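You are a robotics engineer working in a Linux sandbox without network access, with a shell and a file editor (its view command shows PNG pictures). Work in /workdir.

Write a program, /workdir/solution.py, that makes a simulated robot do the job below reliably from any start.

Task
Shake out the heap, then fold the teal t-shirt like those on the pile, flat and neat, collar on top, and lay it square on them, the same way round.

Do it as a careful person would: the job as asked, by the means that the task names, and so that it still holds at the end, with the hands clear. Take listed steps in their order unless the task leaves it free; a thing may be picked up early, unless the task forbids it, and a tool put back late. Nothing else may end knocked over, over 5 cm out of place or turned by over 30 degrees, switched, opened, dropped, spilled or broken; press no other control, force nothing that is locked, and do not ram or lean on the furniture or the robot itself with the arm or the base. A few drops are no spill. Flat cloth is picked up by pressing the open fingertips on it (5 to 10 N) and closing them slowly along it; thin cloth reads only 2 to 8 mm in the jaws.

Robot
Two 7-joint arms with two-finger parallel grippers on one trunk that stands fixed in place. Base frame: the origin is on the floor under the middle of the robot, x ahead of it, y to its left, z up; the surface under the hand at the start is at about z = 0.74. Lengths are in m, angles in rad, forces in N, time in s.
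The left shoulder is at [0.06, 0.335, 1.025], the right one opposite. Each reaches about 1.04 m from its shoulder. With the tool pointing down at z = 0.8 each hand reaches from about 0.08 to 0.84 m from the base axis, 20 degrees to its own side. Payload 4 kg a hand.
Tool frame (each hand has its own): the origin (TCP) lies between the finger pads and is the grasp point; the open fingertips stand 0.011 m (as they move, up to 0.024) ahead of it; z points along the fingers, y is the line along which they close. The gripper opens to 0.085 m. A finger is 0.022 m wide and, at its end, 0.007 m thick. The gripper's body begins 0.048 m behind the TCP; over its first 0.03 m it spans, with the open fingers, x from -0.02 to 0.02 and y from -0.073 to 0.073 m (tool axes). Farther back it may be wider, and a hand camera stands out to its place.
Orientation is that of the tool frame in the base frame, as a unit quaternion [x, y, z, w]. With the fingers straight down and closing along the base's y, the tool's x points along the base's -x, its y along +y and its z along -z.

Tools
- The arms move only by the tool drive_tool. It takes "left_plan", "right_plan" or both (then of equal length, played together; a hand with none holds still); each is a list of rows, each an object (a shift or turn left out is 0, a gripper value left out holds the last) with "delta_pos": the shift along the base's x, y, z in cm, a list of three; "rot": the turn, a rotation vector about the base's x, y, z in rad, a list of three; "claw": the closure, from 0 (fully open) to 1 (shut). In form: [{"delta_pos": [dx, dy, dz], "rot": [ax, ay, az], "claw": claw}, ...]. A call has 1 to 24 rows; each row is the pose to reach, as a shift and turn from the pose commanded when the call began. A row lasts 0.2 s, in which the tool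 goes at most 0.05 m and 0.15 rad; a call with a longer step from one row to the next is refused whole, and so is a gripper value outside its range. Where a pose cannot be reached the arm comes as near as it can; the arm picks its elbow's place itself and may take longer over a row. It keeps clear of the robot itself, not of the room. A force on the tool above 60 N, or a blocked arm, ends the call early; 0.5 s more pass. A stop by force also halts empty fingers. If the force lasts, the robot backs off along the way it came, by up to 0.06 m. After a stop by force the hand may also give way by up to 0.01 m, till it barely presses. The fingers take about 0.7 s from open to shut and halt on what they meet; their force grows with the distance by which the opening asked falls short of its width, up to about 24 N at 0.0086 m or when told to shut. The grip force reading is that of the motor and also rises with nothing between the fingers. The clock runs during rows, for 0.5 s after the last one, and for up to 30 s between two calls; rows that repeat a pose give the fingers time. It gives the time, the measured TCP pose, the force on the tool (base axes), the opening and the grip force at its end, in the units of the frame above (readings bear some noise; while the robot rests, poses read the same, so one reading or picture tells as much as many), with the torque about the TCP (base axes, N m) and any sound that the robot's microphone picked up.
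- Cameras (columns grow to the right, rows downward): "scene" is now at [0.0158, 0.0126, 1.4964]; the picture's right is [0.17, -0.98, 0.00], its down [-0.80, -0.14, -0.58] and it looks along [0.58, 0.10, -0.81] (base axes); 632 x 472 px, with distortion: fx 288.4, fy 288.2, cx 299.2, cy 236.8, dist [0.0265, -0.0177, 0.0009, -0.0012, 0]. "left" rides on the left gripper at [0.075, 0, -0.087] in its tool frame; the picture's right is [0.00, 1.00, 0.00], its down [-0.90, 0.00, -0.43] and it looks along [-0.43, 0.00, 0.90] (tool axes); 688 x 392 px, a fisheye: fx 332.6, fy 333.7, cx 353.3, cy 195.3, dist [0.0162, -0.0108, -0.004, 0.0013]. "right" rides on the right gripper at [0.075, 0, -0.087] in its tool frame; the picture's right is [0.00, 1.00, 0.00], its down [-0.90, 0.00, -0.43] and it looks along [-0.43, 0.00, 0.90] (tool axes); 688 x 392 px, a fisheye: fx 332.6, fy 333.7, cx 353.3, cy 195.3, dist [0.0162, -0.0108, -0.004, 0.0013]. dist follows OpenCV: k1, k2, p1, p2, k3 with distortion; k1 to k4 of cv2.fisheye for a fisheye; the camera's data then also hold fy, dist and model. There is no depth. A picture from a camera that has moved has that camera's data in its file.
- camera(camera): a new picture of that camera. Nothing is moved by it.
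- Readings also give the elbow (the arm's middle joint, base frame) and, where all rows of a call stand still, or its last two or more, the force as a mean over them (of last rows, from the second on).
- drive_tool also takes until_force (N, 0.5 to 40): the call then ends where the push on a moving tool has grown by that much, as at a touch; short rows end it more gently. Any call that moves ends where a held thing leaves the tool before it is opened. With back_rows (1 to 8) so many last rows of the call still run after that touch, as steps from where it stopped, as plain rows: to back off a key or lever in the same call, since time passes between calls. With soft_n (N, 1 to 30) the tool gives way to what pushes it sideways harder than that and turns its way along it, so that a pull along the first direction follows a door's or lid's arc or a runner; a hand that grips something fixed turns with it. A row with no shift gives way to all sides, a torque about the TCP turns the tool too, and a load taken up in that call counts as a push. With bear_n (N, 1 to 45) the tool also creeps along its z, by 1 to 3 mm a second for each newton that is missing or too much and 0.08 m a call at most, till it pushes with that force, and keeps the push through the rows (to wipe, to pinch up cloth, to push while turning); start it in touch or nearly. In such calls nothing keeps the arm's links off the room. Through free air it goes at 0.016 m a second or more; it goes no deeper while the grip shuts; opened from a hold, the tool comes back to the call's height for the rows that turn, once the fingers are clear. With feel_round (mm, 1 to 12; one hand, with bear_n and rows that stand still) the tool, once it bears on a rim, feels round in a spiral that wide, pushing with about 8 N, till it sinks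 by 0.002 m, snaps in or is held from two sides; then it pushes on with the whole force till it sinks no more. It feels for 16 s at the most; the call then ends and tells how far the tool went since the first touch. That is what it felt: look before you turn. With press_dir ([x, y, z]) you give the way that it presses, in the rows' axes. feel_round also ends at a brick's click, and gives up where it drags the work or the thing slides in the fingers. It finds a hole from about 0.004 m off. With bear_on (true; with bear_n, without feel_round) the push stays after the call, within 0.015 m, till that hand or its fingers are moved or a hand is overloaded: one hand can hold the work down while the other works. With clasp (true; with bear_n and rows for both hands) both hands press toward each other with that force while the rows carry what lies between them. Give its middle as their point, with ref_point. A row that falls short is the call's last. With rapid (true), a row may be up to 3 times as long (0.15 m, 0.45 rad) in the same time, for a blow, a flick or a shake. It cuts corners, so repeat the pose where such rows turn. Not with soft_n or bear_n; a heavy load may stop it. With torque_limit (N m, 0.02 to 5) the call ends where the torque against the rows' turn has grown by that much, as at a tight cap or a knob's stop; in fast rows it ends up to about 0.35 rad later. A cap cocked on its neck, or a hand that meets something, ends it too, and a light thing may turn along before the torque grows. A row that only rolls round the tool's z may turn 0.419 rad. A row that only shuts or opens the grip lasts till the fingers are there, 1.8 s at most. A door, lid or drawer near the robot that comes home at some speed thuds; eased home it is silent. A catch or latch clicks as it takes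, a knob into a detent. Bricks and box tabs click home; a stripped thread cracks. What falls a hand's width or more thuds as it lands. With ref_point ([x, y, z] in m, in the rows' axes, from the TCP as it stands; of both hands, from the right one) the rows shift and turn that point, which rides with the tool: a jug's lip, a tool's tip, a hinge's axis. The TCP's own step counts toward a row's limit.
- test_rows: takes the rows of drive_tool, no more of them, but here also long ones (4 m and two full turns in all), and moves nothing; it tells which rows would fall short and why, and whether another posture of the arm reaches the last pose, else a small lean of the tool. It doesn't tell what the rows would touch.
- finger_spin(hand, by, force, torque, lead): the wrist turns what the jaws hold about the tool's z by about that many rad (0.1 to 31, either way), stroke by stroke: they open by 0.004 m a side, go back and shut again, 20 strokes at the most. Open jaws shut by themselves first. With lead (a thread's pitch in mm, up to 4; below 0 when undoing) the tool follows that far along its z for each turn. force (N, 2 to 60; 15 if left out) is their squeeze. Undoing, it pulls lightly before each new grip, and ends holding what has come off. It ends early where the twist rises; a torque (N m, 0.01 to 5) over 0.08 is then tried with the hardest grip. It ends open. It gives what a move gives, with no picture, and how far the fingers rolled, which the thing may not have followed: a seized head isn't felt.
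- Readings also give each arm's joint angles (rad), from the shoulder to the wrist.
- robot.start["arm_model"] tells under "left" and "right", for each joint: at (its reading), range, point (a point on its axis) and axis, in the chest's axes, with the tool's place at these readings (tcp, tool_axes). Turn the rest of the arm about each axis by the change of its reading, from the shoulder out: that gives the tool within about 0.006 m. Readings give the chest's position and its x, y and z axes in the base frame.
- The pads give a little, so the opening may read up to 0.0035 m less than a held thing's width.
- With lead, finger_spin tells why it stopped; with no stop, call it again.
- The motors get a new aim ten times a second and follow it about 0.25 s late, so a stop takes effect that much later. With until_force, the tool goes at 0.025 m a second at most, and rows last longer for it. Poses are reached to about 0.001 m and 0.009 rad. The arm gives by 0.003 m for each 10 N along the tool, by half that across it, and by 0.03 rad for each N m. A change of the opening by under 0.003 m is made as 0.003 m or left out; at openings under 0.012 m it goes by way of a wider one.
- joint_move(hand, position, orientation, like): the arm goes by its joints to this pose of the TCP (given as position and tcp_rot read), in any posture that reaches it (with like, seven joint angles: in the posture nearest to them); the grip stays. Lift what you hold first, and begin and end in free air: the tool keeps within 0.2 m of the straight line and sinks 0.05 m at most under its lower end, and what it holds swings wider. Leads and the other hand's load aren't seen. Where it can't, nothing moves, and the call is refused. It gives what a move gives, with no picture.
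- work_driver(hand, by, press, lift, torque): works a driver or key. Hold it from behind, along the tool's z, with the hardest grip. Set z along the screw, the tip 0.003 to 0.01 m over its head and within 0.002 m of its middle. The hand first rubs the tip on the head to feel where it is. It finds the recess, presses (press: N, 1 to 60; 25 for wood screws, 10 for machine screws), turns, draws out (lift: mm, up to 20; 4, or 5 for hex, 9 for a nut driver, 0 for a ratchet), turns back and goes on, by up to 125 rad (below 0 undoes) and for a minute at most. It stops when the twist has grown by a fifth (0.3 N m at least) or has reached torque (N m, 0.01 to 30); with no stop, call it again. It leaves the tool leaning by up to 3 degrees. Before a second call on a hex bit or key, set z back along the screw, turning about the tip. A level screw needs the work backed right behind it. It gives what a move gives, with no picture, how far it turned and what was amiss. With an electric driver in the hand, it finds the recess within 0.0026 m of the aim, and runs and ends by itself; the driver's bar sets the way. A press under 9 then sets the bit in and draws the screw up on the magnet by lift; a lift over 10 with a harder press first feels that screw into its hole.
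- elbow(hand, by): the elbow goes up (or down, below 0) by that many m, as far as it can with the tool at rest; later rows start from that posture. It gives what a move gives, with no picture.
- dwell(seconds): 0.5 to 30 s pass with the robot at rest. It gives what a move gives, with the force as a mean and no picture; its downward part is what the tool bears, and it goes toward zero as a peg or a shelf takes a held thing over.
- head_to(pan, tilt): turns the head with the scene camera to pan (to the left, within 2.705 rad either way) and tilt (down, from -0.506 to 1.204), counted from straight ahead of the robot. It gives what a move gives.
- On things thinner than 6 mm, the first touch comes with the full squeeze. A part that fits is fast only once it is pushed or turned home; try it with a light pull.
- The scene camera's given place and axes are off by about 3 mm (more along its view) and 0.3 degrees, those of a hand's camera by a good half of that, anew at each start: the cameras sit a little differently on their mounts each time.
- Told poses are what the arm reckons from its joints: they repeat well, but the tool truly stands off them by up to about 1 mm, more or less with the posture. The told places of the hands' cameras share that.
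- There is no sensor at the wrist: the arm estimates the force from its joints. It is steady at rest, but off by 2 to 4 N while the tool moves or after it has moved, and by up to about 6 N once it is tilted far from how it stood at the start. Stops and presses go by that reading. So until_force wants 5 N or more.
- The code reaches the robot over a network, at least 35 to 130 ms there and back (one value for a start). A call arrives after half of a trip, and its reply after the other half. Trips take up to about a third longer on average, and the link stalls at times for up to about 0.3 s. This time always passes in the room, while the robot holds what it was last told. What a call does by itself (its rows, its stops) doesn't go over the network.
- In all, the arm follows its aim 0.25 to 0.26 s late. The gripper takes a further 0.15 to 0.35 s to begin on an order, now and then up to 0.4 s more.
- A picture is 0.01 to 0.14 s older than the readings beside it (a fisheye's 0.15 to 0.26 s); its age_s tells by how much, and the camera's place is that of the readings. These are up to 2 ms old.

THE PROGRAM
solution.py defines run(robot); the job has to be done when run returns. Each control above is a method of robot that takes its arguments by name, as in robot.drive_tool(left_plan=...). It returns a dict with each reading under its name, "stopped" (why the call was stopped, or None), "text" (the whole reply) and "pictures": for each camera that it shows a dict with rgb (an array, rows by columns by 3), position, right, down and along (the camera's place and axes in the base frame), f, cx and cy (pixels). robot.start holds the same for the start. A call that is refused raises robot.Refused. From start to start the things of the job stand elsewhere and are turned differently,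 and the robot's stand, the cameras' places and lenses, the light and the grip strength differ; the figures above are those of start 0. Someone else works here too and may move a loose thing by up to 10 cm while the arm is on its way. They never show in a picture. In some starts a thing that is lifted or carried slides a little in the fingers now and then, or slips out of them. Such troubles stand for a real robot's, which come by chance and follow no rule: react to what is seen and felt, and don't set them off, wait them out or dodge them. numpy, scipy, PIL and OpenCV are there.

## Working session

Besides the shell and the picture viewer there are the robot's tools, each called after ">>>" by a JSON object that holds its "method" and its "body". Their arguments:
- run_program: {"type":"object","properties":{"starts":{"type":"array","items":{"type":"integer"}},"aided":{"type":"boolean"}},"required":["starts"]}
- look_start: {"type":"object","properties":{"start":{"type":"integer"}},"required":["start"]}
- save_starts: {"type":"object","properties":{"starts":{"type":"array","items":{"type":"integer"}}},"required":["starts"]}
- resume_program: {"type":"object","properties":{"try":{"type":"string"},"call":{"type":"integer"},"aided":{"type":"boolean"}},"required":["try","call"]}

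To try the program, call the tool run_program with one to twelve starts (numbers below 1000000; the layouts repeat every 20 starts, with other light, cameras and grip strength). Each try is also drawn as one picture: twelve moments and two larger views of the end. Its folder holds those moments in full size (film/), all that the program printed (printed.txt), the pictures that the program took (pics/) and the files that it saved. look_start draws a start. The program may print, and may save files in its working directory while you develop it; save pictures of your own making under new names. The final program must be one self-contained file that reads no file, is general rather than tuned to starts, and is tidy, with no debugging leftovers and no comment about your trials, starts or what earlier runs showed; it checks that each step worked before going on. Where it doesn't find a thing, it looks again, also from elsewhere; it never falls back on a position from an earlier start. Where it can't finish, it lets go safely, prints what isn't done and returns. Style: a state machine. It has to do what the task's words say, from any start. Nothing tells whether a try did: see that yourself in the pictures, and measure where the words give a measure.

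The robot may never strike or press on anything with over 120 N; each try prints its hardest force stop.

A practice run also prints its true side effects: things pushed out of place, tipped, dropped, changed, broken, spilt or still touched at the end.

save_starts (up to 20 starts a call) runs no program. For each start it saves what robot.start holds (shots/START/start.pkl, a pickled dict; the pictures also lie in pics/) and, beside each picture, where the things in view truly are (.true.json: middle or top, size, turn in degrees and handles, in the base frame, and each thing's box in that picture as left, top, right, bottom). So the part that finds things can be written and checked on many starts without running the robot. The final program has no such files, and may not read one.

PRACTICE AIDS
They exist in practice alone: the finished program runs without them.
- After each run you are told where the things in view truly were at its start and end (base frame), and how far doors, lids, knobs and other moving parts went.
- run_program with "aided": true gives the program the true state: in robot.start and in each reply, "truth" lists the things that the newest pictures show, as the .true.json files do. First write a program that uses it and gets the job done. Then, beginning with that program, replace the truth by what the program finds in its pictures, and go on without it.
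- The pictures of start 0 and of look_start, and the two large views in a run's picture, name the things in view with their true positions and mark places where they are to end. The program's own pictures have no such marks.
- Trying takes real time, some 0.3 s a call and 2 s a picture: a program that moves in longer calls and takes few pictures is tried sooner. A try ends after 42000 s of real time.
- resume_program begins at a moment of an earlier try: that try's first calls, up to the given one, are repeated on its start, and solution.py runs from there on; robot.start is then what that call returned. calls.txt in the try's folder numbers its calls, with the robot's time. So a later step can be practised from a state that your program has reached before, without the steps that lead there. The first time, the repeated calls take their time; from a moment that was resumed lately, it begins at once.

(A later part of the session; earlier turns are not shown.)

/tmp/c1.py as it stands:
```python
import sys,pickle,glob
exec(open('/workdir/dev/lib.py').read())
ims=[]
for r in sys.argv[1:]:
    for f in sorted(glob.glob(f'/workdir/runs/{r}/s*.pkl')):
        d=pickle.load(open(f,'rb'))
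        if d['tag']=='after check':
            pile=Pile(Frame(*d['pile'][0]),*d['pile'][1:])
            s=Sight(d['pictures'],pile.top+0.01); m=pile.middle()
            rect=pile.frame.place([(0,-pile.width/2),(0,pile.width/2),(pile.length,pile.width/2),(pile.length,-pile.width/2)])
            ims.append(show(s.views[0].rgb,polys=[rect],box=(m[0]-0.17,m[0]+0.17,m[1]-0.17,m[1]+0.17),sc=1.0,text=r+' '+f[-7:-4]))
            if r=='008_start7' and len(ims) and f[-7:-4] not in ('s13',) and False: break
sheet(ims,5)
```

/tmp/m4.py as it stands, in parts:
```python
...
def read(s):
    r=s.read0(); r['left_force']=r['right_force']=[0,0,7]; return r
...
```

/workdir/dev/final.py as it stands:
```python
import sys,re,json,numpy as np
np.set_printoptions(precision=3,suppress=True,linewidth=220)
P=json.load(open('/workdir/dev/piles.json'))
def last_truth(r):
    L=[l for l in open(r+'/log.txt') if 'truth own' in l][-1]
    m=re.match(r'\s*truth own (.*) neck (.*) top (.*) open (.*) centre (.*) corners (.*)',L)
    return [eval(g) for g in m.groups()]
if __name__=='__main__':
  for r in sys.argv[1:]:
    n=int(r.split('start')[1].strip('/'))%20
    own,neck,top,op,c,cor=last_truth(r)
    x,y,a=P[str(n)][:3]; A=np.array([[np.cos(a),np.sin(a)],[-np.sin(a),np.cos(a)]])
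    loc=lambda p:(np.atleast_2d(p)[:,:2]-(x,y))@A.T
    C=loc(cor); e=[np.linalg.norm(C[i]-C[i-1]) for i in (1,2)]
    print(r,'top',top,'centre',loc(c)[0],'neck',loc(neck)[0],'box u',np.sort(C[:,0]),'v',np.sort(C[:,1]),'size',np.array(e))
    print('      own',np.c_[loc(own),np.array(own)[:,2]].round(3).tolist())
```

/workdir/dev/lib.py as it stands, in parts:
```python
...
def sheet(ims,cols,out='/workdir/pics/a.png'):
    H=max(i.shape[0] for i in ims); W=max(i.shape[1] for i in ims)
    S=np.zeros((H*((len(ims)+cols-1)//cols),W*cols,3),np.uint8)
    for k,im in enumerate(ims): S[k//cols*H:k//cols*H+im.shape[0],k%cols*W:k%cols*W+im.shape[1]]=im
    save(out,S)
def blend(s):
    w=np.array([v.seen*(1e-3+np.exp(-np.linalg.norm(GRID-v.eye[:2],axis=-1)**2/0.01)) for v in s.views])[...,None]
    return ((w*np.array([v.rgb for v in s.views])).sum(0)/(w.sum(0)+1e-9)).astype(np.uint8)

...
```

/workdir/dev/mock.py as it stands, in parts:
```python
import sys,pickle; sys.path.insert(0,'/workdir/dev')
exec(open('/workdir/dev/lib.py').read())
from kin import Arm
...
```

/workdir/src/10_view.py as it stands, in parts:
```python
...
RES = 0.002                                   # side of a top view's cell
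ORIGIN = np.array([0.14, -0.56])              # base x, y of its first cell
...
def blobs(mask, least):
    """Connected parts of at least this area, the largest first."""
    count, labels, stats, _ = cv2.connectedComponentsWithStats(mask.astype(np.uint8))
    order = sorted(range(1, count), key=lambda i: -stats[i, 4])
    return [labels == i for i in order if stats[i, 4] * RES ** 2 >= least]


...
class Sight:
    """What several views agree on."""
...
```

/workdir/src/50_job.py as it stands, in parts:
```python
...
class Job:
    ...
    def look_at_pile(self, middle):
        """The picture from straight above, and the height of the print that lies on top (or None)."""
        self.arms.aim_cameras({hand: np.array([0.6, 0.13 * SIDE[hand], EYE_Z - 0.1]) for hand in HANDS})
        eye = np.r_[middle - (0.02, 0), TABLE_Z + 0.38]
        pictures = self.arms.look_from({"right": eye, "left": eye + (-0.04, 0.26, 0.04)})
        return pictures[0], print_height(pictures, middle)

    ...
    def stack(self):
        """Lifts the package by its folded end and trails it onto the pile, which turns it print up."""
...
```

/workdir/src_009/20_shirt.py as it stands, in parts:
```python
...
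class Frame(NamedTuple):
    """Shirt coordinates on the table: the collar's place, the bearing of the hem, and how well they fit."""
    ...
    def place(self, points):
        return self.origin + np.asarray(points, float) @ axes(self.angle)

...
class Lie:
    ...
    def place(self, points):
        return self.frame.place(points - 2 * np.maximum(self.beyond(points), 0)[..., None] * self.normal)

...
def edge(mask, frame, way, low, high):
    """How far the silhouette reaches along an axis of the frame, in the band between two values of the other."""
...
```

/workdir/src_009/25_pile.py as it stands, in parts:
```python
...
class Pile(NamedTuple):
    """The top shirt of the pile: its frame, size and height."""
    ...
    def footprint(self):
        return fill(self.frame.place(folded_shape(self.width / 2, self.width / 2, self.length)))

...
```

>>> {"method": "run_program", "body": {"starts": [104,107,112,110,119,106,137,123,129,121,135,122], "aided": true}}

```text
start 104: the program ran to its end; ended at 222 s after 112 calls; force stops 0; side effects: none; picture: runs/013_start104/film.png
truly, at the start (base frame, m): teal t-shirt middle [0.545, 0.019, 0.774], its own corners (two of the hem, then the upper outer ends) [[0.449, -0.012, 0.743], [0.541, -0.016, 0.741], [0.614, -0.053, 0.744], [0.511, 0.115, 0.741]], the middle of its top edge [0.64, 0.06, 0.751], 23% lying open; pot saucer middle [0.567, 0.37, 0.749], turned -90.0 degrees
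truly, at the end (base frame, m): teal t-shirt middle [0.722, -0.306, 0.795], its own corners (two of the hem, then the upper outer ends) [[0.81, -0.241, 0.792], [0.805, -0.37, 0.786], [0.737, -0.344, 0.788], [0.752, -0.332, 0.8]], the middle of its top edge [0.82, -0.292, 0.782], 29% lying open; folded teal t-shirt middle [0.728, -0.306, 0.77], turned -87.0 degrees; folded teal t-shirt middle [0.734, -0.301, 0.75], turned -90.0 degrees

start 107: the program ran to its end; ended at 234 s after 116 calls; force stops 0; side effects: none; picture: runs/013_start107/film.png
truly, at the start (base frame, m): teal t-shirt middle [0.545, 0.019, 0.774], its own corners (two of the hem, then the upper outer ends) [[0.449, -0.012, 0.743], [0.541, -0.016, 0.741], [0.614, -0.053, 0.744], [0.511, 0.115, 0.741]], the middle of its top edge [0.64, 0.06, 0.751], 23% lying open; pot saucer middle [0.567, 0.37, 0.749], turned -90.0 degrees
truly, at the end (base frame, m): teal t-shirt middle [0.729, -0.324, 0.795], its own corners (two of the hem, then the upper outer ends) [[0.801, -0.262, 0.788], [0.827, -0.369, 0.789], [0.748, -0.363, 0.788], [0.728, -0.315, 0.804]], the middle of its top edge [0.823, -0.299, 0.782], 29% lying open; folded teal t-shirt middle [0.736, -0.321, 0.77], turned -76.0 degrees; folded teal t-shirt middle [0.74, -0.311, 0.75], turned -79.0 degrees

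start 112: the program ran to its end; ended at 234 s after 120 calls; force stops 0; side effects: none; picture: runs/013_start112/film.png
truly, at the start (base frame, m): teal t-shirt middle [0.549, 0.041, 0.774], its own corners (two of the hem, then the upper outer ends) [[0.645, 0.073, 0.743], [0.553, 0.076, 0.741], [0.48, 0.113, 0.744], [0.583, -0.054, 0.741]], the middle of its top edge [0.454, 0.001, 0.751], 23% lying open; folded teal t-shirt middle [0.605, -0.268, 0.77], turned -118.0 degrees; folded teal t-shirt middle [0.607, -0.265, 0.75], turned -121.0 degrees; pot saucer middle [0.567, 0.37, 0.749], turned -90.0 degrees
truly, at the end (base frame, m): teal t-shirt middle [0.602, -0.269, 0.792], its own corners (two of the hem, then the upper outer ends) [[0.707, -0.233, 0.783], [0.643, -0.374, 0.788], [0.641, -0.265, 0.787], [0.635, -0.32, 0.791]], the middle of its top edge [0.692, -0.318, 0.781], 30% lying open; folded teal t-shirt middle [0.605, -0.268, 0.77], turned -118.0 degrees; folded teal t-shirt middle [0.607, -0.265, 0.75], turned -121.0 degrees
Not done: the shirt isn't laid neat and square on the pile (trying again didn't help).

start 110: the program ran to its end; ended at 218 s after 116 calls; force stops 0; side effects: none; picture: runs/013_start110/film.png
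truly, at the start (base frame, m): teal t-shirt middle [0.549, 0.041, 0.774], its own corners (two of the hem, then the upper outer ends) [[0.645, 0.073, 0.743], [0.553, 0.076, 0.741], [0.48, 0.113, 0.744], [0.583, -0.054, 0.741]], the middle of its top edge [0.454, 0.001, 0.751], 23% lying open; folded teal t-shirt middle [0.608, -0.286, 0.77], turned -68.0 degrees; folded teal t-shirt middle [0.61, -0.276, 0.75], turned -71.0 degrees; pot saucer middle [0.567, 0.37, 0.749], turned -90.0 degrees
truly, at the end (base frame, m): teal t-shirt middle [0.601, -0.294, 0.794], its own corners (two of the hem, then the upper outer ends) [[0.655, -0.215, 0.789], [0.7, -0.303, 0.788], [0.612, -0.235, 0.797], [0.64, -0.306, 0.802]], the middle of its top edge [0.693, -0.26, 0.782], 27% lying open; folded teal t-shirt middle [0.608, -0.286, 0.77], turned -68.0 degrees; folded teal t-shirt middle [0.61, -0.276, 0.75], turned -71.0 degrees

start 119: the program ran to its end; ended at 227 s after 117 calls; force stops 0; side effects: none; picture: runs/013_start119/film.png
truly, at the start (base frame, m): teal t-shirt middle [0.545, 0.019, 0.774], its own corners (two of the hem, then the upper outer ends) [[0.449, -0.012, 0.743], [0.541, -0.016, 0.741], [0.614, -0.053, 0.744], [0.511, 0.115, 0.741]], the middle of its top edge [0.64, 0.06, 0.751], 23% lying open; folded teal t-shirt middle [0.598, -0.277, 0.77], turned -60.0 degrees; folded teal t-shirt middle [0.598, -0.27, 0.75], turned -63.0 degrees; pot saucer middle [0.567, 0.37, 0.749], turned -90.0 degrees
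truly, at the end (base frame, m): teal t-shirt middle [0.597, -0.288, 0.794], its own corners (two of the hem, then the upper outer ends) [[0.631, -0.21, 0.792], [0.691, -0.341, 0.768], [0.657, -0.304, 0.789], [0.652, -0.307, 0.807]], the middle of its top edge [0.69, -0.239, 0.781], 30% lying open; folded teal t-shirt middle [0.598, -0.277, 0.77], turned -60.0 degrees; folded teal t-shirt middle [0.598, -0.27, 0.75], turned -63.0 degrees
Not done: the shirt isn't laid neat and square on the pile (trying again didn't help).

start 106: the program ran to its end; ended at 211 s after 112 calls; force stops 0; side effects: none; picture: runs/013_start106/film.png
truly, at the start (base frame, m): teal t-shirt middle [0.545, 0.019, 0.774], its own corners (two of the hem, then the upper outer ends) [[0.449, -0.012, 0.743], [0.541, -0.016, 0.741], [0.614, -0.053, 0.744], [0.511, 0.114, 0.741]], the middle of its top edge [0.64, 0.059, 0.751], 23% lying open; pot saucer middle [0.567, 0.37, 0.749], turned -90.0 degrees; can pot middle [0.567, 0.47, 0.767], turned -90.0 degrees; coir block middle [0.567, 0.555, 0.772], turned -90.0 degrees; folded teal t-shirt middle [0.668, -0.225, 0.77], turned -62.0 degrees; tea towel middle [0.741, 0.455, 0.767], its own corners [[0.645, 0.532, 0.755], [0.723, 0.523, 0.766], [0.829, 0.349, 0.755], [0.7, 0.516, 0.791]], 19% lying open; folded teal t-shirt middle [0.669, -0.218, 0.75], turned -64.0 degrees; bee pick middle [0.567, 0.625, 0.794], turned -90.0 degrees; gift tray middle [0.737, 0.48, 0.752], turned -90.0 degrees
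truly, at the end (base frame, m): teal t-shirt middle [0.655, -0.233, 0.794], its own corners (two of the hem, then the upper outer ends) [[0.706, -0.145, 0.788], [0.755, -0.242, 0.788], [0.657, -0.212, 0.786], [0.71, -0.251, 0.806]], the middle of its top edge [0.735, -0.188, 0.783], 27% lying open; folded teal t-shirt middle [0.668, -0.225, 0.77], turned -62.0 degrees; folded teal t-shirt middle [0.669, -0.218, 0.75], turned -64.0 degrees; pot saucer middle [0.567, 0.37, 0.749], turned -90.0 degrees

start 137: the program ran to its end; ended at 232 s after 117 calls; force stops 0; side effects: none; picture: runs/013_start137/film.png
truly, at the start (base frame, m): teal t-shirt middle [0.549, 0.041, 0.774], its own corners (two of the hem, then the upper outer ends) [[0.645, 0.073, 0.743], [0.553, 0.076, 0.741], [0.48, 0.113, 0.744], [0.583, -0.054, 0.741]], the middle of its top edge [0.454, 0.001, 0.751], 23% lying open; pot saucer middle [0.567, 0.37, 0.749], turned -90.0 degrees; folded teal t-shirt middle [0.694, -0.324, 0.77], turned -98.0 degrees
truly, at the end (base frame, m): teal t-shirt middle [0.682, -0.322, 0.794], its own corners (two of the hem, then the upper outer ends) [[0.787, -0.28, 0.79], [0.763, -0.392, 0.785], [0.71, -0.29, 0.796], [0.72, -0.367, 0.798]], the middle of its top edge [0.781, -0.334, 0.782], 27% lying open; folded teal t-shirt middle [0.694, -0.324, 0.77], turned -98.0 degrees; folded teal t-shirt middle [0.699, -0.32, 0.75], turned -101.0 degrees

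start 123: the program ran to its end; ended at 232 s after 114 calls; force stops 0; side effects: none; picture: runs/013_start123/film.png
truly, at the start (base frame, m): teal t-shirt middle [0.545, 0.019, 0.774], its own corners (two of the hem, then the upper outer ends) [[0.449, -0.012, 0.743], [0.541, -0.016, 0.741], [0.614, -0.053, 0.744], [0.511, 0.115, 0.741]], the middle of its top edge [0.64, 0.06, 0.751], 23% lying open; pot saucer middle [0.567, 0.37, 0.749], turned -90.0 degrees; can pot middle [0.567, 0.47, 0.767], turned -90.0 degrees; folded teal t-shirt middle [0.709, -0.304, 0.77], turned -75.0 degrees; coir block middle [0.567, 0.555, 0.772], turned -90.0 degrees; folded teal t-shirt middle [0.712, -0.294, 0.75], turned -78.0 degrees; tea towel middle [0.74, 0.455, 0.767], its own corners [[0.644, 0.533, 0.755], [0.723, 0.523, 0.766], [0.829, 0.35, 0.755], [0.7, 0.516, 0.791]], 19% lying open
truly, at the end (base frame, m): teal t-shirt middle [0.702, -0.306, 0.794], its own corners (two of the hem, then the upper outer ends) [[0.774, -0.244, 0.792], [0.792, -0.338, 0.79], [0.737, -0.375, 0.791], [0.714, -0.317, 0.797]], the middle of its top edge [0.798, -0.27, 0.782], 29% lying open; folded teal t-shirt middle [0.709, -0.304, 0.77], turned -75.0 degrees; folded teal t-shirt middle [0.712, -0.294, 0.75], turned -78.0 degrees

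start 129: the program ran to its end; ended at 227 s after 120 calls; force stops 0; side effects: none; picture: runs/013_start129/film.png
truly, at the start (base frame, m): teal t-shirt middle [0.549, 0.041, 0.774], its own corners (two of the hem, then the upper outer ends) [[0.645, 0.073, 0.743], [0.553, 0.076, 0.741], [0.48, 0.113, 0.744], [0.583, -0.054, 0.741]], the middle of its top edge [0.454, 0.001, 0.751], 23% lying open; folded teal t-shirt middle [0.68, -0.242, 0.77], turned -107.0 degrees; folded teal t-shirt middle [0.684, -0.239, 0.75], turned -110.0 degrees; pot saucer middle [0.567, 0.37, 0.749], turned -90.0 degrees
truly, at the end (base frame, m): teal t-shirt middle [0.673, -0.246, 0.794], its own corners (two of the hem, then the upper outer ends) [[0.762, -0.22, 0.782], [0.736, -0.318, 0.785], [0.727, -0.227, 0.793], [0.701, -0.3, 0.8]], the middle of its top edge [0.765, -0.29, 0.782], 29% lying open; folded teal t-shirt middle [0.68, -0.242, 0.77], turned -107.0 degrees; folded teal t-shirt middle [0.684, -0.239, 0.75], turned -110.0 degrees
Not done: the shirt isn't laid neat and square on the pile (trying again didn't help).

start 121: the program ran to its end; ended at 225 s after 112 calls; force stops 0; side effects: none; picture: runs/013_start121/film.png
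truly, at the start (base frame, m): teal t-shirt middle [0.545, 0.019, 0.774], its own corners (two of the hem, then the upper outer ends) [[0.449, -0.012, 0.743], [0.541, -0.016, 0.741], [0.614, -0.053, 0.744], [0.511, 0.115, 0.741]], the middle of its top edge [0.64, 0.06, 0.751], 23% lying open; pot saucer middle [0.567, 0.37, 0.749], turned -90.0 degrees
truly, at the end (base frame, m): teal t-shirt middle [0.731, -0.304, 0.794], its own corners (two of the hem, then the upper outer ends) [[0.812, -0.237, 0.793], [0.81, -0.331, 0.79], [0.733, -0.343, 0.795], [0.763, -0.296, 0.789]], the middle of its top edge [0.826, -0.288, 0.785], 28% lying open; folded teal t-shirt middle [0.739, -0.301, 0.77], turned -84.0 degrees; folded teal t-shirt middle [0.744, -0.293, 0.75], turned -86.0 degrees

start 135: the program ran to its end; ended at 227 s after 115 calls; force stops 0; side effects: none; picture: runs/013_start135/film.png
truly, at the start (base frame, m): teal t-shirt middle [0.545, 0.019, 0.774], its own corners (two of the hem, then the upper outer ends) [[0.449, -0.012, 0.743], [0.541, -0.016, 0.741], [0.614, -0.053, 0.744], [0.511, 0.115, 0.741]], the middle of its top edge [0.64, 0.06, 0.751], 23% lying open; folded teal t-shirt middle [0.675, -0.258, 0.77], turned -69.0 degrees; folded teal t-shirt middle [0.677, -0.247, 0.75], turned -72.0 degrees; pot saucer middle [0.567, 0.37, 0.749], turned -90.0 degrees; can pot middle [0.567, 0.47, 0.767], turned -90.0 degrees; coir block middle [0.567, 0.555, 0.772], turned -90.0 degrees; tea towel middle [0.74, 0.455, 0.767], its own corners [[0.644, 0.533, 0.755], [0.723, 0.523, 0.766], [0.829, 0.35, 0.755], [0.7, 0.516, 0.791]], 19% lying open; bee pick middle [0.567, 0.625, 0.794], turned -90.0 degrees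; gift tray middle [0.737, 0.48, 0.752], turned -90.0 degrees
truly, at the end (base frame, m): teal t-shirt middle [0.666, -0.266, 0.795], its own corners (two of the hem, then the upper outer ends) [[0.722, -0.205, 0.787], [0.735, -0.275, 0.791], [0.7, -0.306, 0.789], [0.691, -0.236, 0.8]], the middle of its top edge [0.765, -0.232, 0.782], 27% lying open; folded teal t-shirt middle [0.675, -0.258, 0.77], turned -69.0 degrees; folded teal t-shirt middle [0.677, -0.247, 0.75], turned -72.0 degrees

start 122: the program ran to its end; ended at 228 s after 117 calls; force stops 0; side effects: none; picture: runs/013_start122/film.png
truly, at the start (base frame, m): teal t-shirt middle [0.549, 0.041, 0.774], its own corners (two of the hem, then the upper outer ends) [[0.645, 0.072, 0.743], [0.553, 0.076, 0.741], [0.48, 0.113, 0.744], [0.583, -0.054, 0.741]], the middle of its top edge [0.454, 0.001, 0.751], 23% lying open; pot saucer middle [0.567, 0.37, 0.749], turned -90.0 degrees; folded teal t-shirt middle [0.736, -0.221, 0.77], turned -83.0 degrees; can pot middle [0.567, 0.47, 0.767], turned -90.0 degrees; folded teal t-shirt middle [0.741, -0.212, 0.75], turned -86.0 degrees; coir block middle [0.567, 0.555, 0.772], turned -90.0 degrees; tea towel middle [0.741, 0.455, 0.767], its own corners [[0.645, 0.532, 0.755], [0.723, 0.523, 0.766], [0.829, 0.349, 0.755], [0.7, 0.516, 0.791]], 19% lying open
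truly, at the end (base frame, m): teal t-shirt middle [0.735, -0.225, 0.794], its own corners (two of the hem, then the upper outer ends) [[0.802, -0.168, 0.785], [0.82, -0.298, 0.785], [0.777, -0.191, 0.793], [0.792, -0.251, 0.797]], the middle of its top edge [0.836, -0.212, 0.783], 30% lying open; folded teal t-shirt middle [0.736, -0.221, 0.77], turned -83.0 degrees; folded teal t-shirt middle [0.741, -0.212, 0.75], turned -86.0 degrees
```

```bash
cd /workdir; R="104 107 112 110 119 106 137 123 129 121 135 122"; for n in $R; do echo "$n $(grep -h '^taper\|^overhang\|^troubles\|TROUBLE\|side view' runs/013_start$n/log.txt | tr '\n' ' ' | cut -c1-200) $(grep -h print_frame runs/013_start$n/log.txt | tail -1 | cut -c1-150)"; done; python dev/final.py $(for n in $R; do echo runs/013_start$n; done); python /tmp/c1.py $(for n in $R; do echo 013_start$n; done)
```

```text
104 taper 0.0 troubles [] overhang 0.01714632484479571     print_frame Frame(origin=array([ 0.837, -0.29 ]), angle=-3.081646521530714, match=0.0) z 0.808
107 taper 0.0 troubles [] overhang 0.012810033154650707     print_frame Frame(origin=array([ 0.842, -0.286]), angle=-2.9028259214498644, match=0.0) z 0.810
112 taper 0.0 troubles [] overhang 0.020664535594971306     print_frame Frame(origin=array([ 0.703, -0.319]), angle=2.6128116570268567, match=0.0) z 0.801
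110 taper 0.0 troubles [] overhang 0.009411227584046417     print_frame Frame(origin=array([ 0.702, -0.241]), angle=-2.6888757161538384, match=0.0) z 0.809
119 taper 0.0 troubles [] overhang 0.021507287483073137     print_frame Frame(origin=array([ 0.708, -0.229]), angle=-2.7161299850319516, match=0.0) z 0.808
106 taper 0.0 troubles [] overhang 0.013510942975772405     print_frame Frame(origin=array([ 0.755, -0.178]), angle=-2.652329699136379, match=0.0) z 0.809
137 taper 0.012 troubles [] overhang 0.010506321603536387     print_frame Frame(origin=array([ 0.79 , -0.331]), angle=2.974962475761708, match=0.0) z 0.808
123 taper 0.012 troubles [] overhang 0.007899078689407313     print_frame Frame(origin=array([ 0.817, -0.264]), angle=-2.8878956094201365, match=0.0) z 0.812
129 taper 0.012 troubles [] overhang 0.022465968389034585     print_frame Frame(origin=array([ 0.775, -0.289]), angle=2.736781525589321, match=0.0) z 0.800
121 taper 0.012 troubles [] overhang 0.010008799992741818     print_frame Frame(origin=array([ 0.842, -0.289]), angle=-3.0499694316030777, match=0.0) z 0.806
135 taper 0.012 troubles [] overhang 0.010953525157339716     print_frame Frame(origin=array([ 0.779, -0.22 ]), angle=-2.813359158375585, match=0.0) z 0.814
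122 taper 0.012 troubles [] overhang 0.017821758328680617     print_frame Frame(origin=array([ 0.849, -0.201]), angle=-3.030773049094082, match=0.0) z 0.804
runs/013_start104 top 0.817 centre [-0.007  0.002] neck [0.091 0.015] box u [-0.094 -0.091  0.065  0.091] v [-0.095 -0.08   0.076  0.078] size [0.155 0.158]
      own [[0.082, 0.066, 0.792], [0.075, -0.063, 0.786], [0.007, -0.036, 0.788], [0.023, -0.024, 0.8]]
runs/013_start107 top 0.816 centre [-0.007  0.001] neck [0.09  0.002] box u [-0.092 -0.087  0.07   0.073] v [-0.093 -0.076  0.079  0.095] size [0.156 0.166]
      own [[0.078, 0.043, 0.788], [0.077, -0.067, 0.789], [0.002, -0.042, 0.788], [-0.006, 0.01, 0.804]]
runs/013_start112 top 0.815 centre [-0.002 -0.002] neck [ 0.1   -0.003] box u [-0.09  -0.081  0.077  0.083] v [-0.102 -0.082  0.077  0.096] size [0.168 0.198]
      own [[0.074, 0.079, 0.783], [0.083, -0.076, 0.788], [0.03, 0.02, 0.787], [0.051, -0.032, 0.791]]
runs/013_start110 top 0.818 centre [-0.009 -0.005] neck [ 0.089 -0.008] box u [-0.097 -0.091  0.079  0.08 ] v [-0.088 -0.084  0.07   0.076] size [0.154 0.17 ]
      own [[0.07, 0.048, 0.789], [0.079, -0.05, 0.788], [0.023, 0.046, 0.797], [0.022, -0.031, 0.802]]
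runs/013_start119 top 0.812 centre [-0.006 -0.009] neck [ 0.099 -0.013] box u [-0.092 -0.086  0.092  0.094] v [-0.084 -0.083  0.067  0.079] size [0.162 0.184]
      own [[0.062, 0.042, 0.792], [0.049, -0.102, 0.768], [0.038, -0.053, 0.789], [0.032, -0.053, 0.807]]
runs/013_start106 top 0.814 centre [-0.015 -0.001] neck [0.077 0.001] box u [-0.098 -0.097  0.062  0.08 ] v [-0.082 -0.075  0.078  0.091] size [0.159 0.178]
      own [[0.071, 0.053, 0.788], [0.069, -0.056, 0.788], [-0.004, 0.017, 0.786], [0.025, -0.043, 0.806]]
runs/013_start137 top 0.818 centre [-0.012  0.001] neck [0.087 0.003] box u [-0.098 -0.097  0.068  0.08 ] v [-0.088 -0.074  0.074  0.089] size [0.165 0.178]
      own [[0.086, 0.058, 0.79], [0.078, -0.057, 0.785], [0.011, 0.037, 0.796], [0.032, -0.038, 0.798]]
runs/013_start123 top 0.815 centre [-0.007 -0.   ] neck [0.095 0.01 ] box u [-0.09  -0.088  0.09   0.096] v [-0.077 -0.075  0.076  0.081] size [0.158 0.178]
      own [[0.078, 0.041, 0.792], [0.071, -0.054, 0.79], [0.009, -0.076, 0.791], [0.001, -0.014, 0.797]]
runs/013_start129 top 0.817 centre [-0.006 -0.006] neck [ 0.095 -0.021] box u [-0.096 -0.084  0.076  0.097] v [-0.103 -0.074  0.065  0.08 ] size [0.174 0.17 ]
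      own [[0.072, 0.045, 0.782], [0.076, -0.056, 0.785], [0.041, 0.028, 0.793], [0.037, -0.049, 0.8]]
runs/013_start121 top 0.818 centre [-0.008 -0.002] neck [0.088 0.004] box u [-0.095 -0.09   0.066  0.086] v [-0.085 -0.077  0.07   0.097] size [0.155 0.177]
      own [[0.079, 0.056, 0.793], [0.067, -0.037, 0.79], [-0.01, -0.041, 0.795], [0.024, 0.002, 0.789]]
runs/013_start135 top 0.818 centre [-0.011 -0.004] neck [ 0.093 -0.008] box u [-0.097 -0.095  0.091  0.096] v [-0.077 -0.07   0.064  0.069] size [0.141 0.191]
      own [[0.063, 0.033, 0.787], [0.05, -0.037, 0.791], [0.006, -0.054, 0.789], [0.023, 0.015, 0.8]]
runs/013_start122 top 0.816 centre [-0.001 -0.004] neck [ 0.1   -0.003] box u [-0.091 -0.086  0.085  0.098] v [-0.096 -0.074  0.073  0.081] size [0.156 0.177]
      own [[0.072, 0.045, 0.785], [0.074, -0.087, 0.785], [0.044, 0.025, 0.793], [0.052, -0.037, 0.797]]
```

View /workdir/pics/a.png

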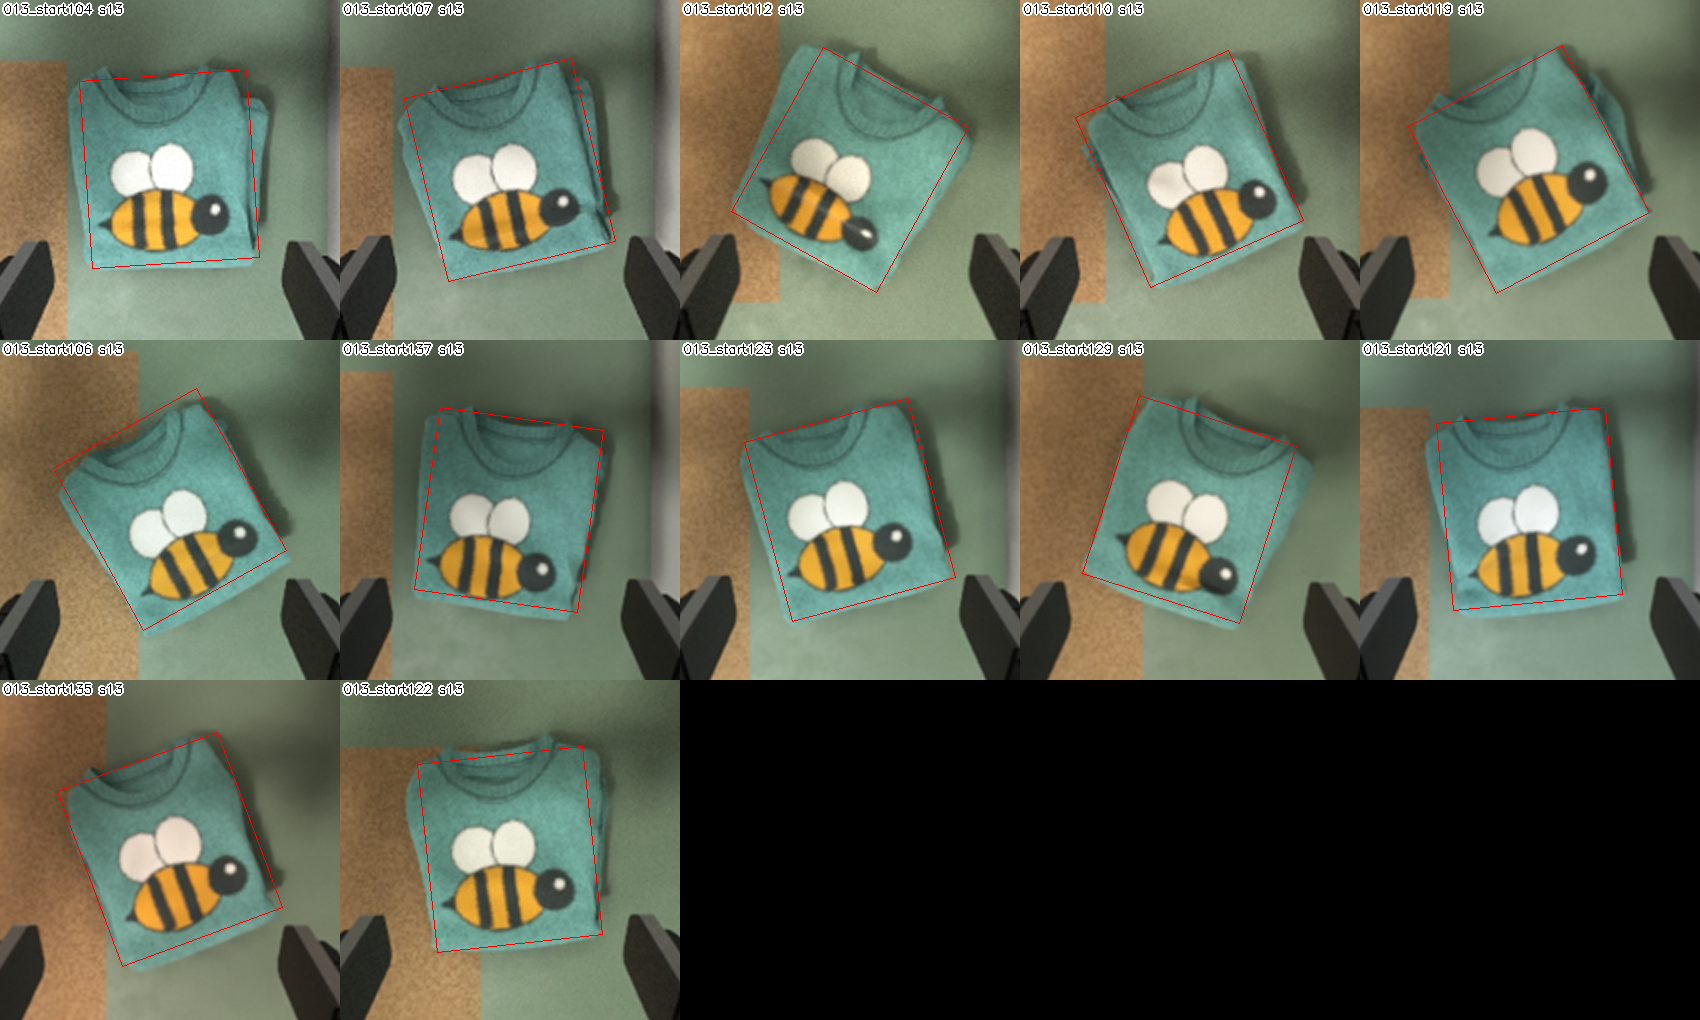

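```bash
cd /workdir && cat > /tmp/c4.py <<'E'
import sys,glob
exec(open('/workdir/dev/lib.py').read())
ims=[]
for r in sys.argv[1:]:
    for cam in ('right','left'):
        f=sorted(glob.glob(f'/workdir/runs/{r}/pics/*_{cam}.png'))[-1]
        im=cv2.imread(f)[...,::-1][0:300,130:570].copy(); cv2.putText(im,r[-3:]+' '+cam,(3,14),0,0.5,(255,0,0),1); ims.append(im)
sheet(ims,4)
E
python /tmp/c4.py $(for n in 104 107 112 110 119 106 137 123 129 121 135 122; do echo 013_start$n; done)
```

```text
(no output)
```

View /workdir/pics/a.png

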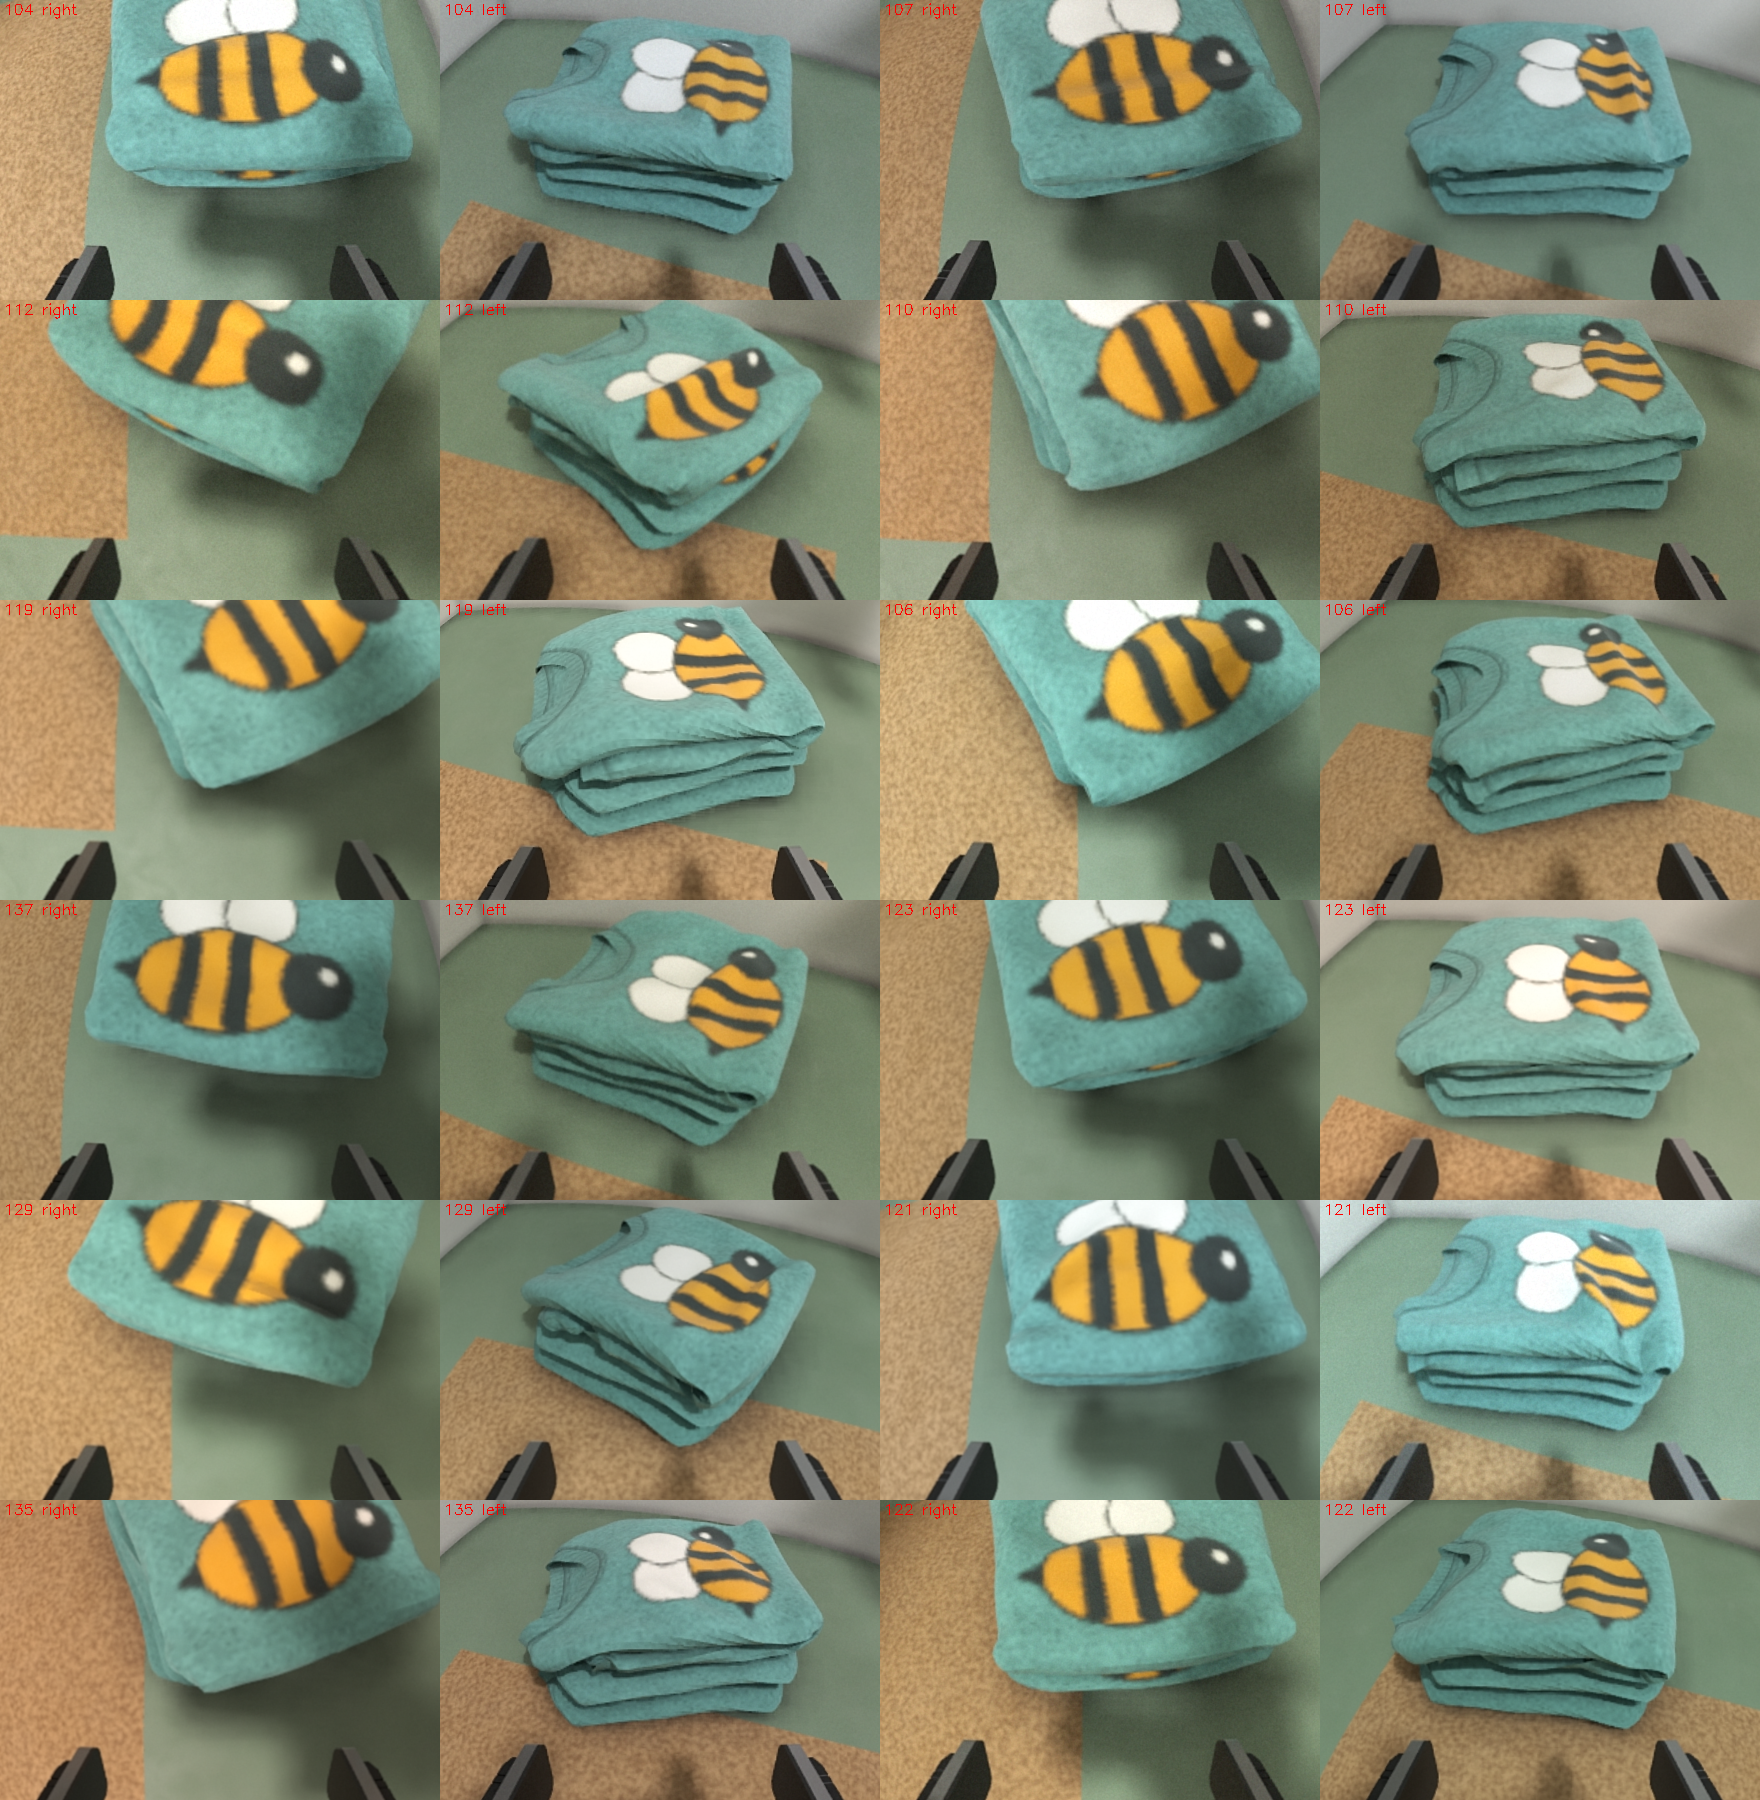

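```bash
cd /workdir && cat > /tmp/c5.py <<'E'
import sys,pickle,glob
exec(open('/workdir/dev/lib.py').read())
def widths(mask,frame,us):
    out=[]
    for u in us:
        try: out.append('%4.0f/%3.0f'%(1000*edge(mask,frame,(0,1),u-0.006,u+0.006),1000*edge(mask,frame,(0,-1),u-0.006,u+0.006)))
        except Trouble: out.append('   -/  -')
    return ' '.join(out)
def straight(rgb,frame,u0,u1,w):
    g=np.stack(np.meshgrid(np.arange(u0,u1,0.00125),np.arange(-w,w,0.00125),indexing='ij'),-1)
    c=((frame.place(g)-ORIGIN)/RES).astype(np.float32)
    return cv2.remap(rgb,c[...,1],c[...,0],cv2.INTER_CUBIC)
ims=[]
for r in sys.argv[1:]:
    col=[]
    S=[pickle.load(open(f,'rb')) for f in sorted(glob.glob(f'/workdir/runs/{r}/s*.pkl'))]
    for k,w,u1 in ((0,0.24,0.2),(2,0.24,0.4),(3,0.24,0.22)):
        d=[d for d in S if d['tag']=='after examine' and len(d['folds'])==k and d['frame'] is not None][-1]
        fr=Frame(*d['frame']); s=Sight(d['pictures'],d['z'])
        print(r[-3:],k,widths(d['mask'],fr,(0.03,0.06,0.1,0.14,0.18,0.27,0.36)))
        col.append(straight(blend(s),fr,-0.02,u1,w))
    d=[d for d in S if d['tag']=='after check'][-1]; pile=Pile(Frame(*d['pile'][0]),*d['pile'][1:])
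    s=Sight(d['pictures'],pile.top+0.018); m=[b for b in blobs(s.cloth,0.02) if (b&pile.footprint()).any()][0]
    print(r[-3:],'F',widths(m,pile.frame,(0.03,0.06,0.1,0.14,0.175)),' ends %.0f %.0f'%(-1000*edge(m,pile.frame,(-1,0),-0.07,0.07),1000*edge(m,pile.frame,(1,0),-0.07,0.07)),'pile %.0f %.0f'%(500*pile.width,1000*pile.length)); print()
    im=np.vstack(col); cv2.putText(im,r[-3:],(3,14),0,0.5,(255,0,0),2); ims.append(im)
sheet(ims,6)
E
python /tmp/c5.py $(for n in 104 107 112 110 119 106 137 123 129 121 135 122; do echo 013_start$n; done)
```

```text
104 0  101/107  175/168  213/180  182/175  144/145  144/143  144/141
104 2   76/ 72   83/ 72   84/ 78   83/ 77   83/ 77   78/ 79   75/ 79
104 3   78/ 83   86/ 83   87/ 83   85/ 83   82/ 83    -/  -    -/  -
104 F   87/ 93   99/ 93   90/ 92   85/ 88   76/ 88  ends 3 191 pile 84 188

107 0  105/105  166/166  193/176  181/176  146/140  144/137  145/140
107 2   87/ 75   88/ 76   87/ 74   87/ 72   86/ 74   82/ 82   79/ 80
107 3   74/ 88   83/ 84   85/ 86   84/ 85   80/ 83    -/  -    -/  -
107 F   94/ 96   93/ 98   91/ 94   82/ 88   79/ 82  ends 5 192 pile 86 188

112 0  130/105  192/169  220/220  194/189  142/142  139/141  142/139
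112 2   83/ 83   83/ 82   82/ 79   83/ 79   82/ 79   79/ 80   77/ 82
112 3   83/ 90   86/ 89   89/ 88   85/ 87   80/ 83    -/  -    -/  -
112 F   96/102   93/ 97   91/ 91   86/ 86   84/ 82  ends -2 190 pile 83 188

110 0  114/ 98  182/173  182/212  165/190  144/142  139/144  139/143
110 2   75/ 81   76/ 78   76/ 82   74/ 80   75/ 82   78/ 81   76/ 76
110 3   83/ 77   83/ 80   83/ 82   79/ 85   75/ 80    -/  -    -/  -
110 F   89/ 84   86/ 81   81/ 79   79/ 82   73/ 77  ends 9 193 pile 83 185

119 0  108/113  177/175  225/182  196/164  146/145  144/141  141/143
119 2   79/ 82   81/ 79   81/ 83   82/ 83   82/ 82   81/ 85   83/ 83
119 3   85/ 84   87/ 87   85/ 91   84/ 87   84/ 85    -/  -    -/  -
119 F   82/ 82  102/ 86  103/ 86   93/ 83   83/ 83  ends -2 194 pile 86 189

106 0   90/107  163/177  217/204  188/193  140/144  143/137  147/134
106 2   77/ 77   79/ 80   78/ 80   78/ 78   79/ 79   77/ 81   83/ 81
106 3   79/ 79   82/ 80   81/ 81   81/ 82   77/ 75    -/  -    -/  -
106 F   79/ 87   83/ 87   81/ 83   79/ 80   80/ 81  ends 14 198 pile 82 185

137 0  120/112  194/165  221/220  194/192  143/144  139/143  141/142
137 2   80/ 76   80/ 76   83/ 79   81/ 77   79/ 79   75/ 77   70/ 73
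137 3   81/ 79   82/ 81   82/ 84   83/ 82   82/ 77    -/  -    -/  -
137 F   86/ 92   84/ 91   82/ 88   77/ 85   75/ 82  ends 7 192 pile 82 184

123 0  102/108  162/161  196/167  194/171  145/141  142/142  142/138
123 2   72/ 82   81/ 83   80/ 83   80/ 79   82/ 78   82/ 77   82/ 72
123 3   76/ 80   84/ 82   84/ 82   83/ 78   84/ 78    -/  -    -/  -
123 F   78/ 90   86/ 91   86/ 90   80/ 89   76/ 89  ends 4 188 pile 84 185

129 0  109/102  177/166  222/219  196/193  143/142  137/144  138/145
129 2   79/ 80   82/ 80   81/ 81   79/ 77   79/ 76   77/ 75   74/ 74
129 3   73/ 78   83/ 82   83/ 82   81/ 79   77/ 79    -/  -    -/  -
129 F  104/ 76  100/ 80   94/ 78   86/ 78   82/ 77  ends -1 193 pile 83 186

121 0  105/111  173/174  188/179  178/180  146/143  143/141  138/142
121 2   72/ 86   75/ 84   78/ 83   79/ 82   80/ 81   78/ 81   75/ 77
121 3   84/ 82   82/ 76   80/ 82   80/ 86   82/ 85    -/  -    -/  -
121 F   81/ 95   88/ 92   89/ 87   88/ 81   86/ 79  ends 3 196 pile 85 188

135 0  101/104  175/168  193/175  185/167  143/145  140/144  141/145
135 2   77/ 68   80/ 71   78/ 74   77/ 74   80/ 77   76/ 79   68/ 78
135 3   77/ 80   80/ 78   78/ 80   76/ 86   77/ 79    -/  -    -/  -
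135 F   76/ 79   82/ 83   85/ 80   82/ 82   73/ 80  ends 1 197 pile 85 187

122 0   99/108  181/167  220/216  186/192  141/144  136/145  139/144
122 2   71/ 85   81/ 83   82/ 81   82/ 78   81/ 78   76/ 76   70/ 70
122 3   74/ 81   82/ 85   84/ 84   82/ 80   81/ 78    -/  -    -/  -
122 F   97/ 93  100/ 93   92/ 87   85/ 84   79/ 82  ends -4 192 pile 83 189
```

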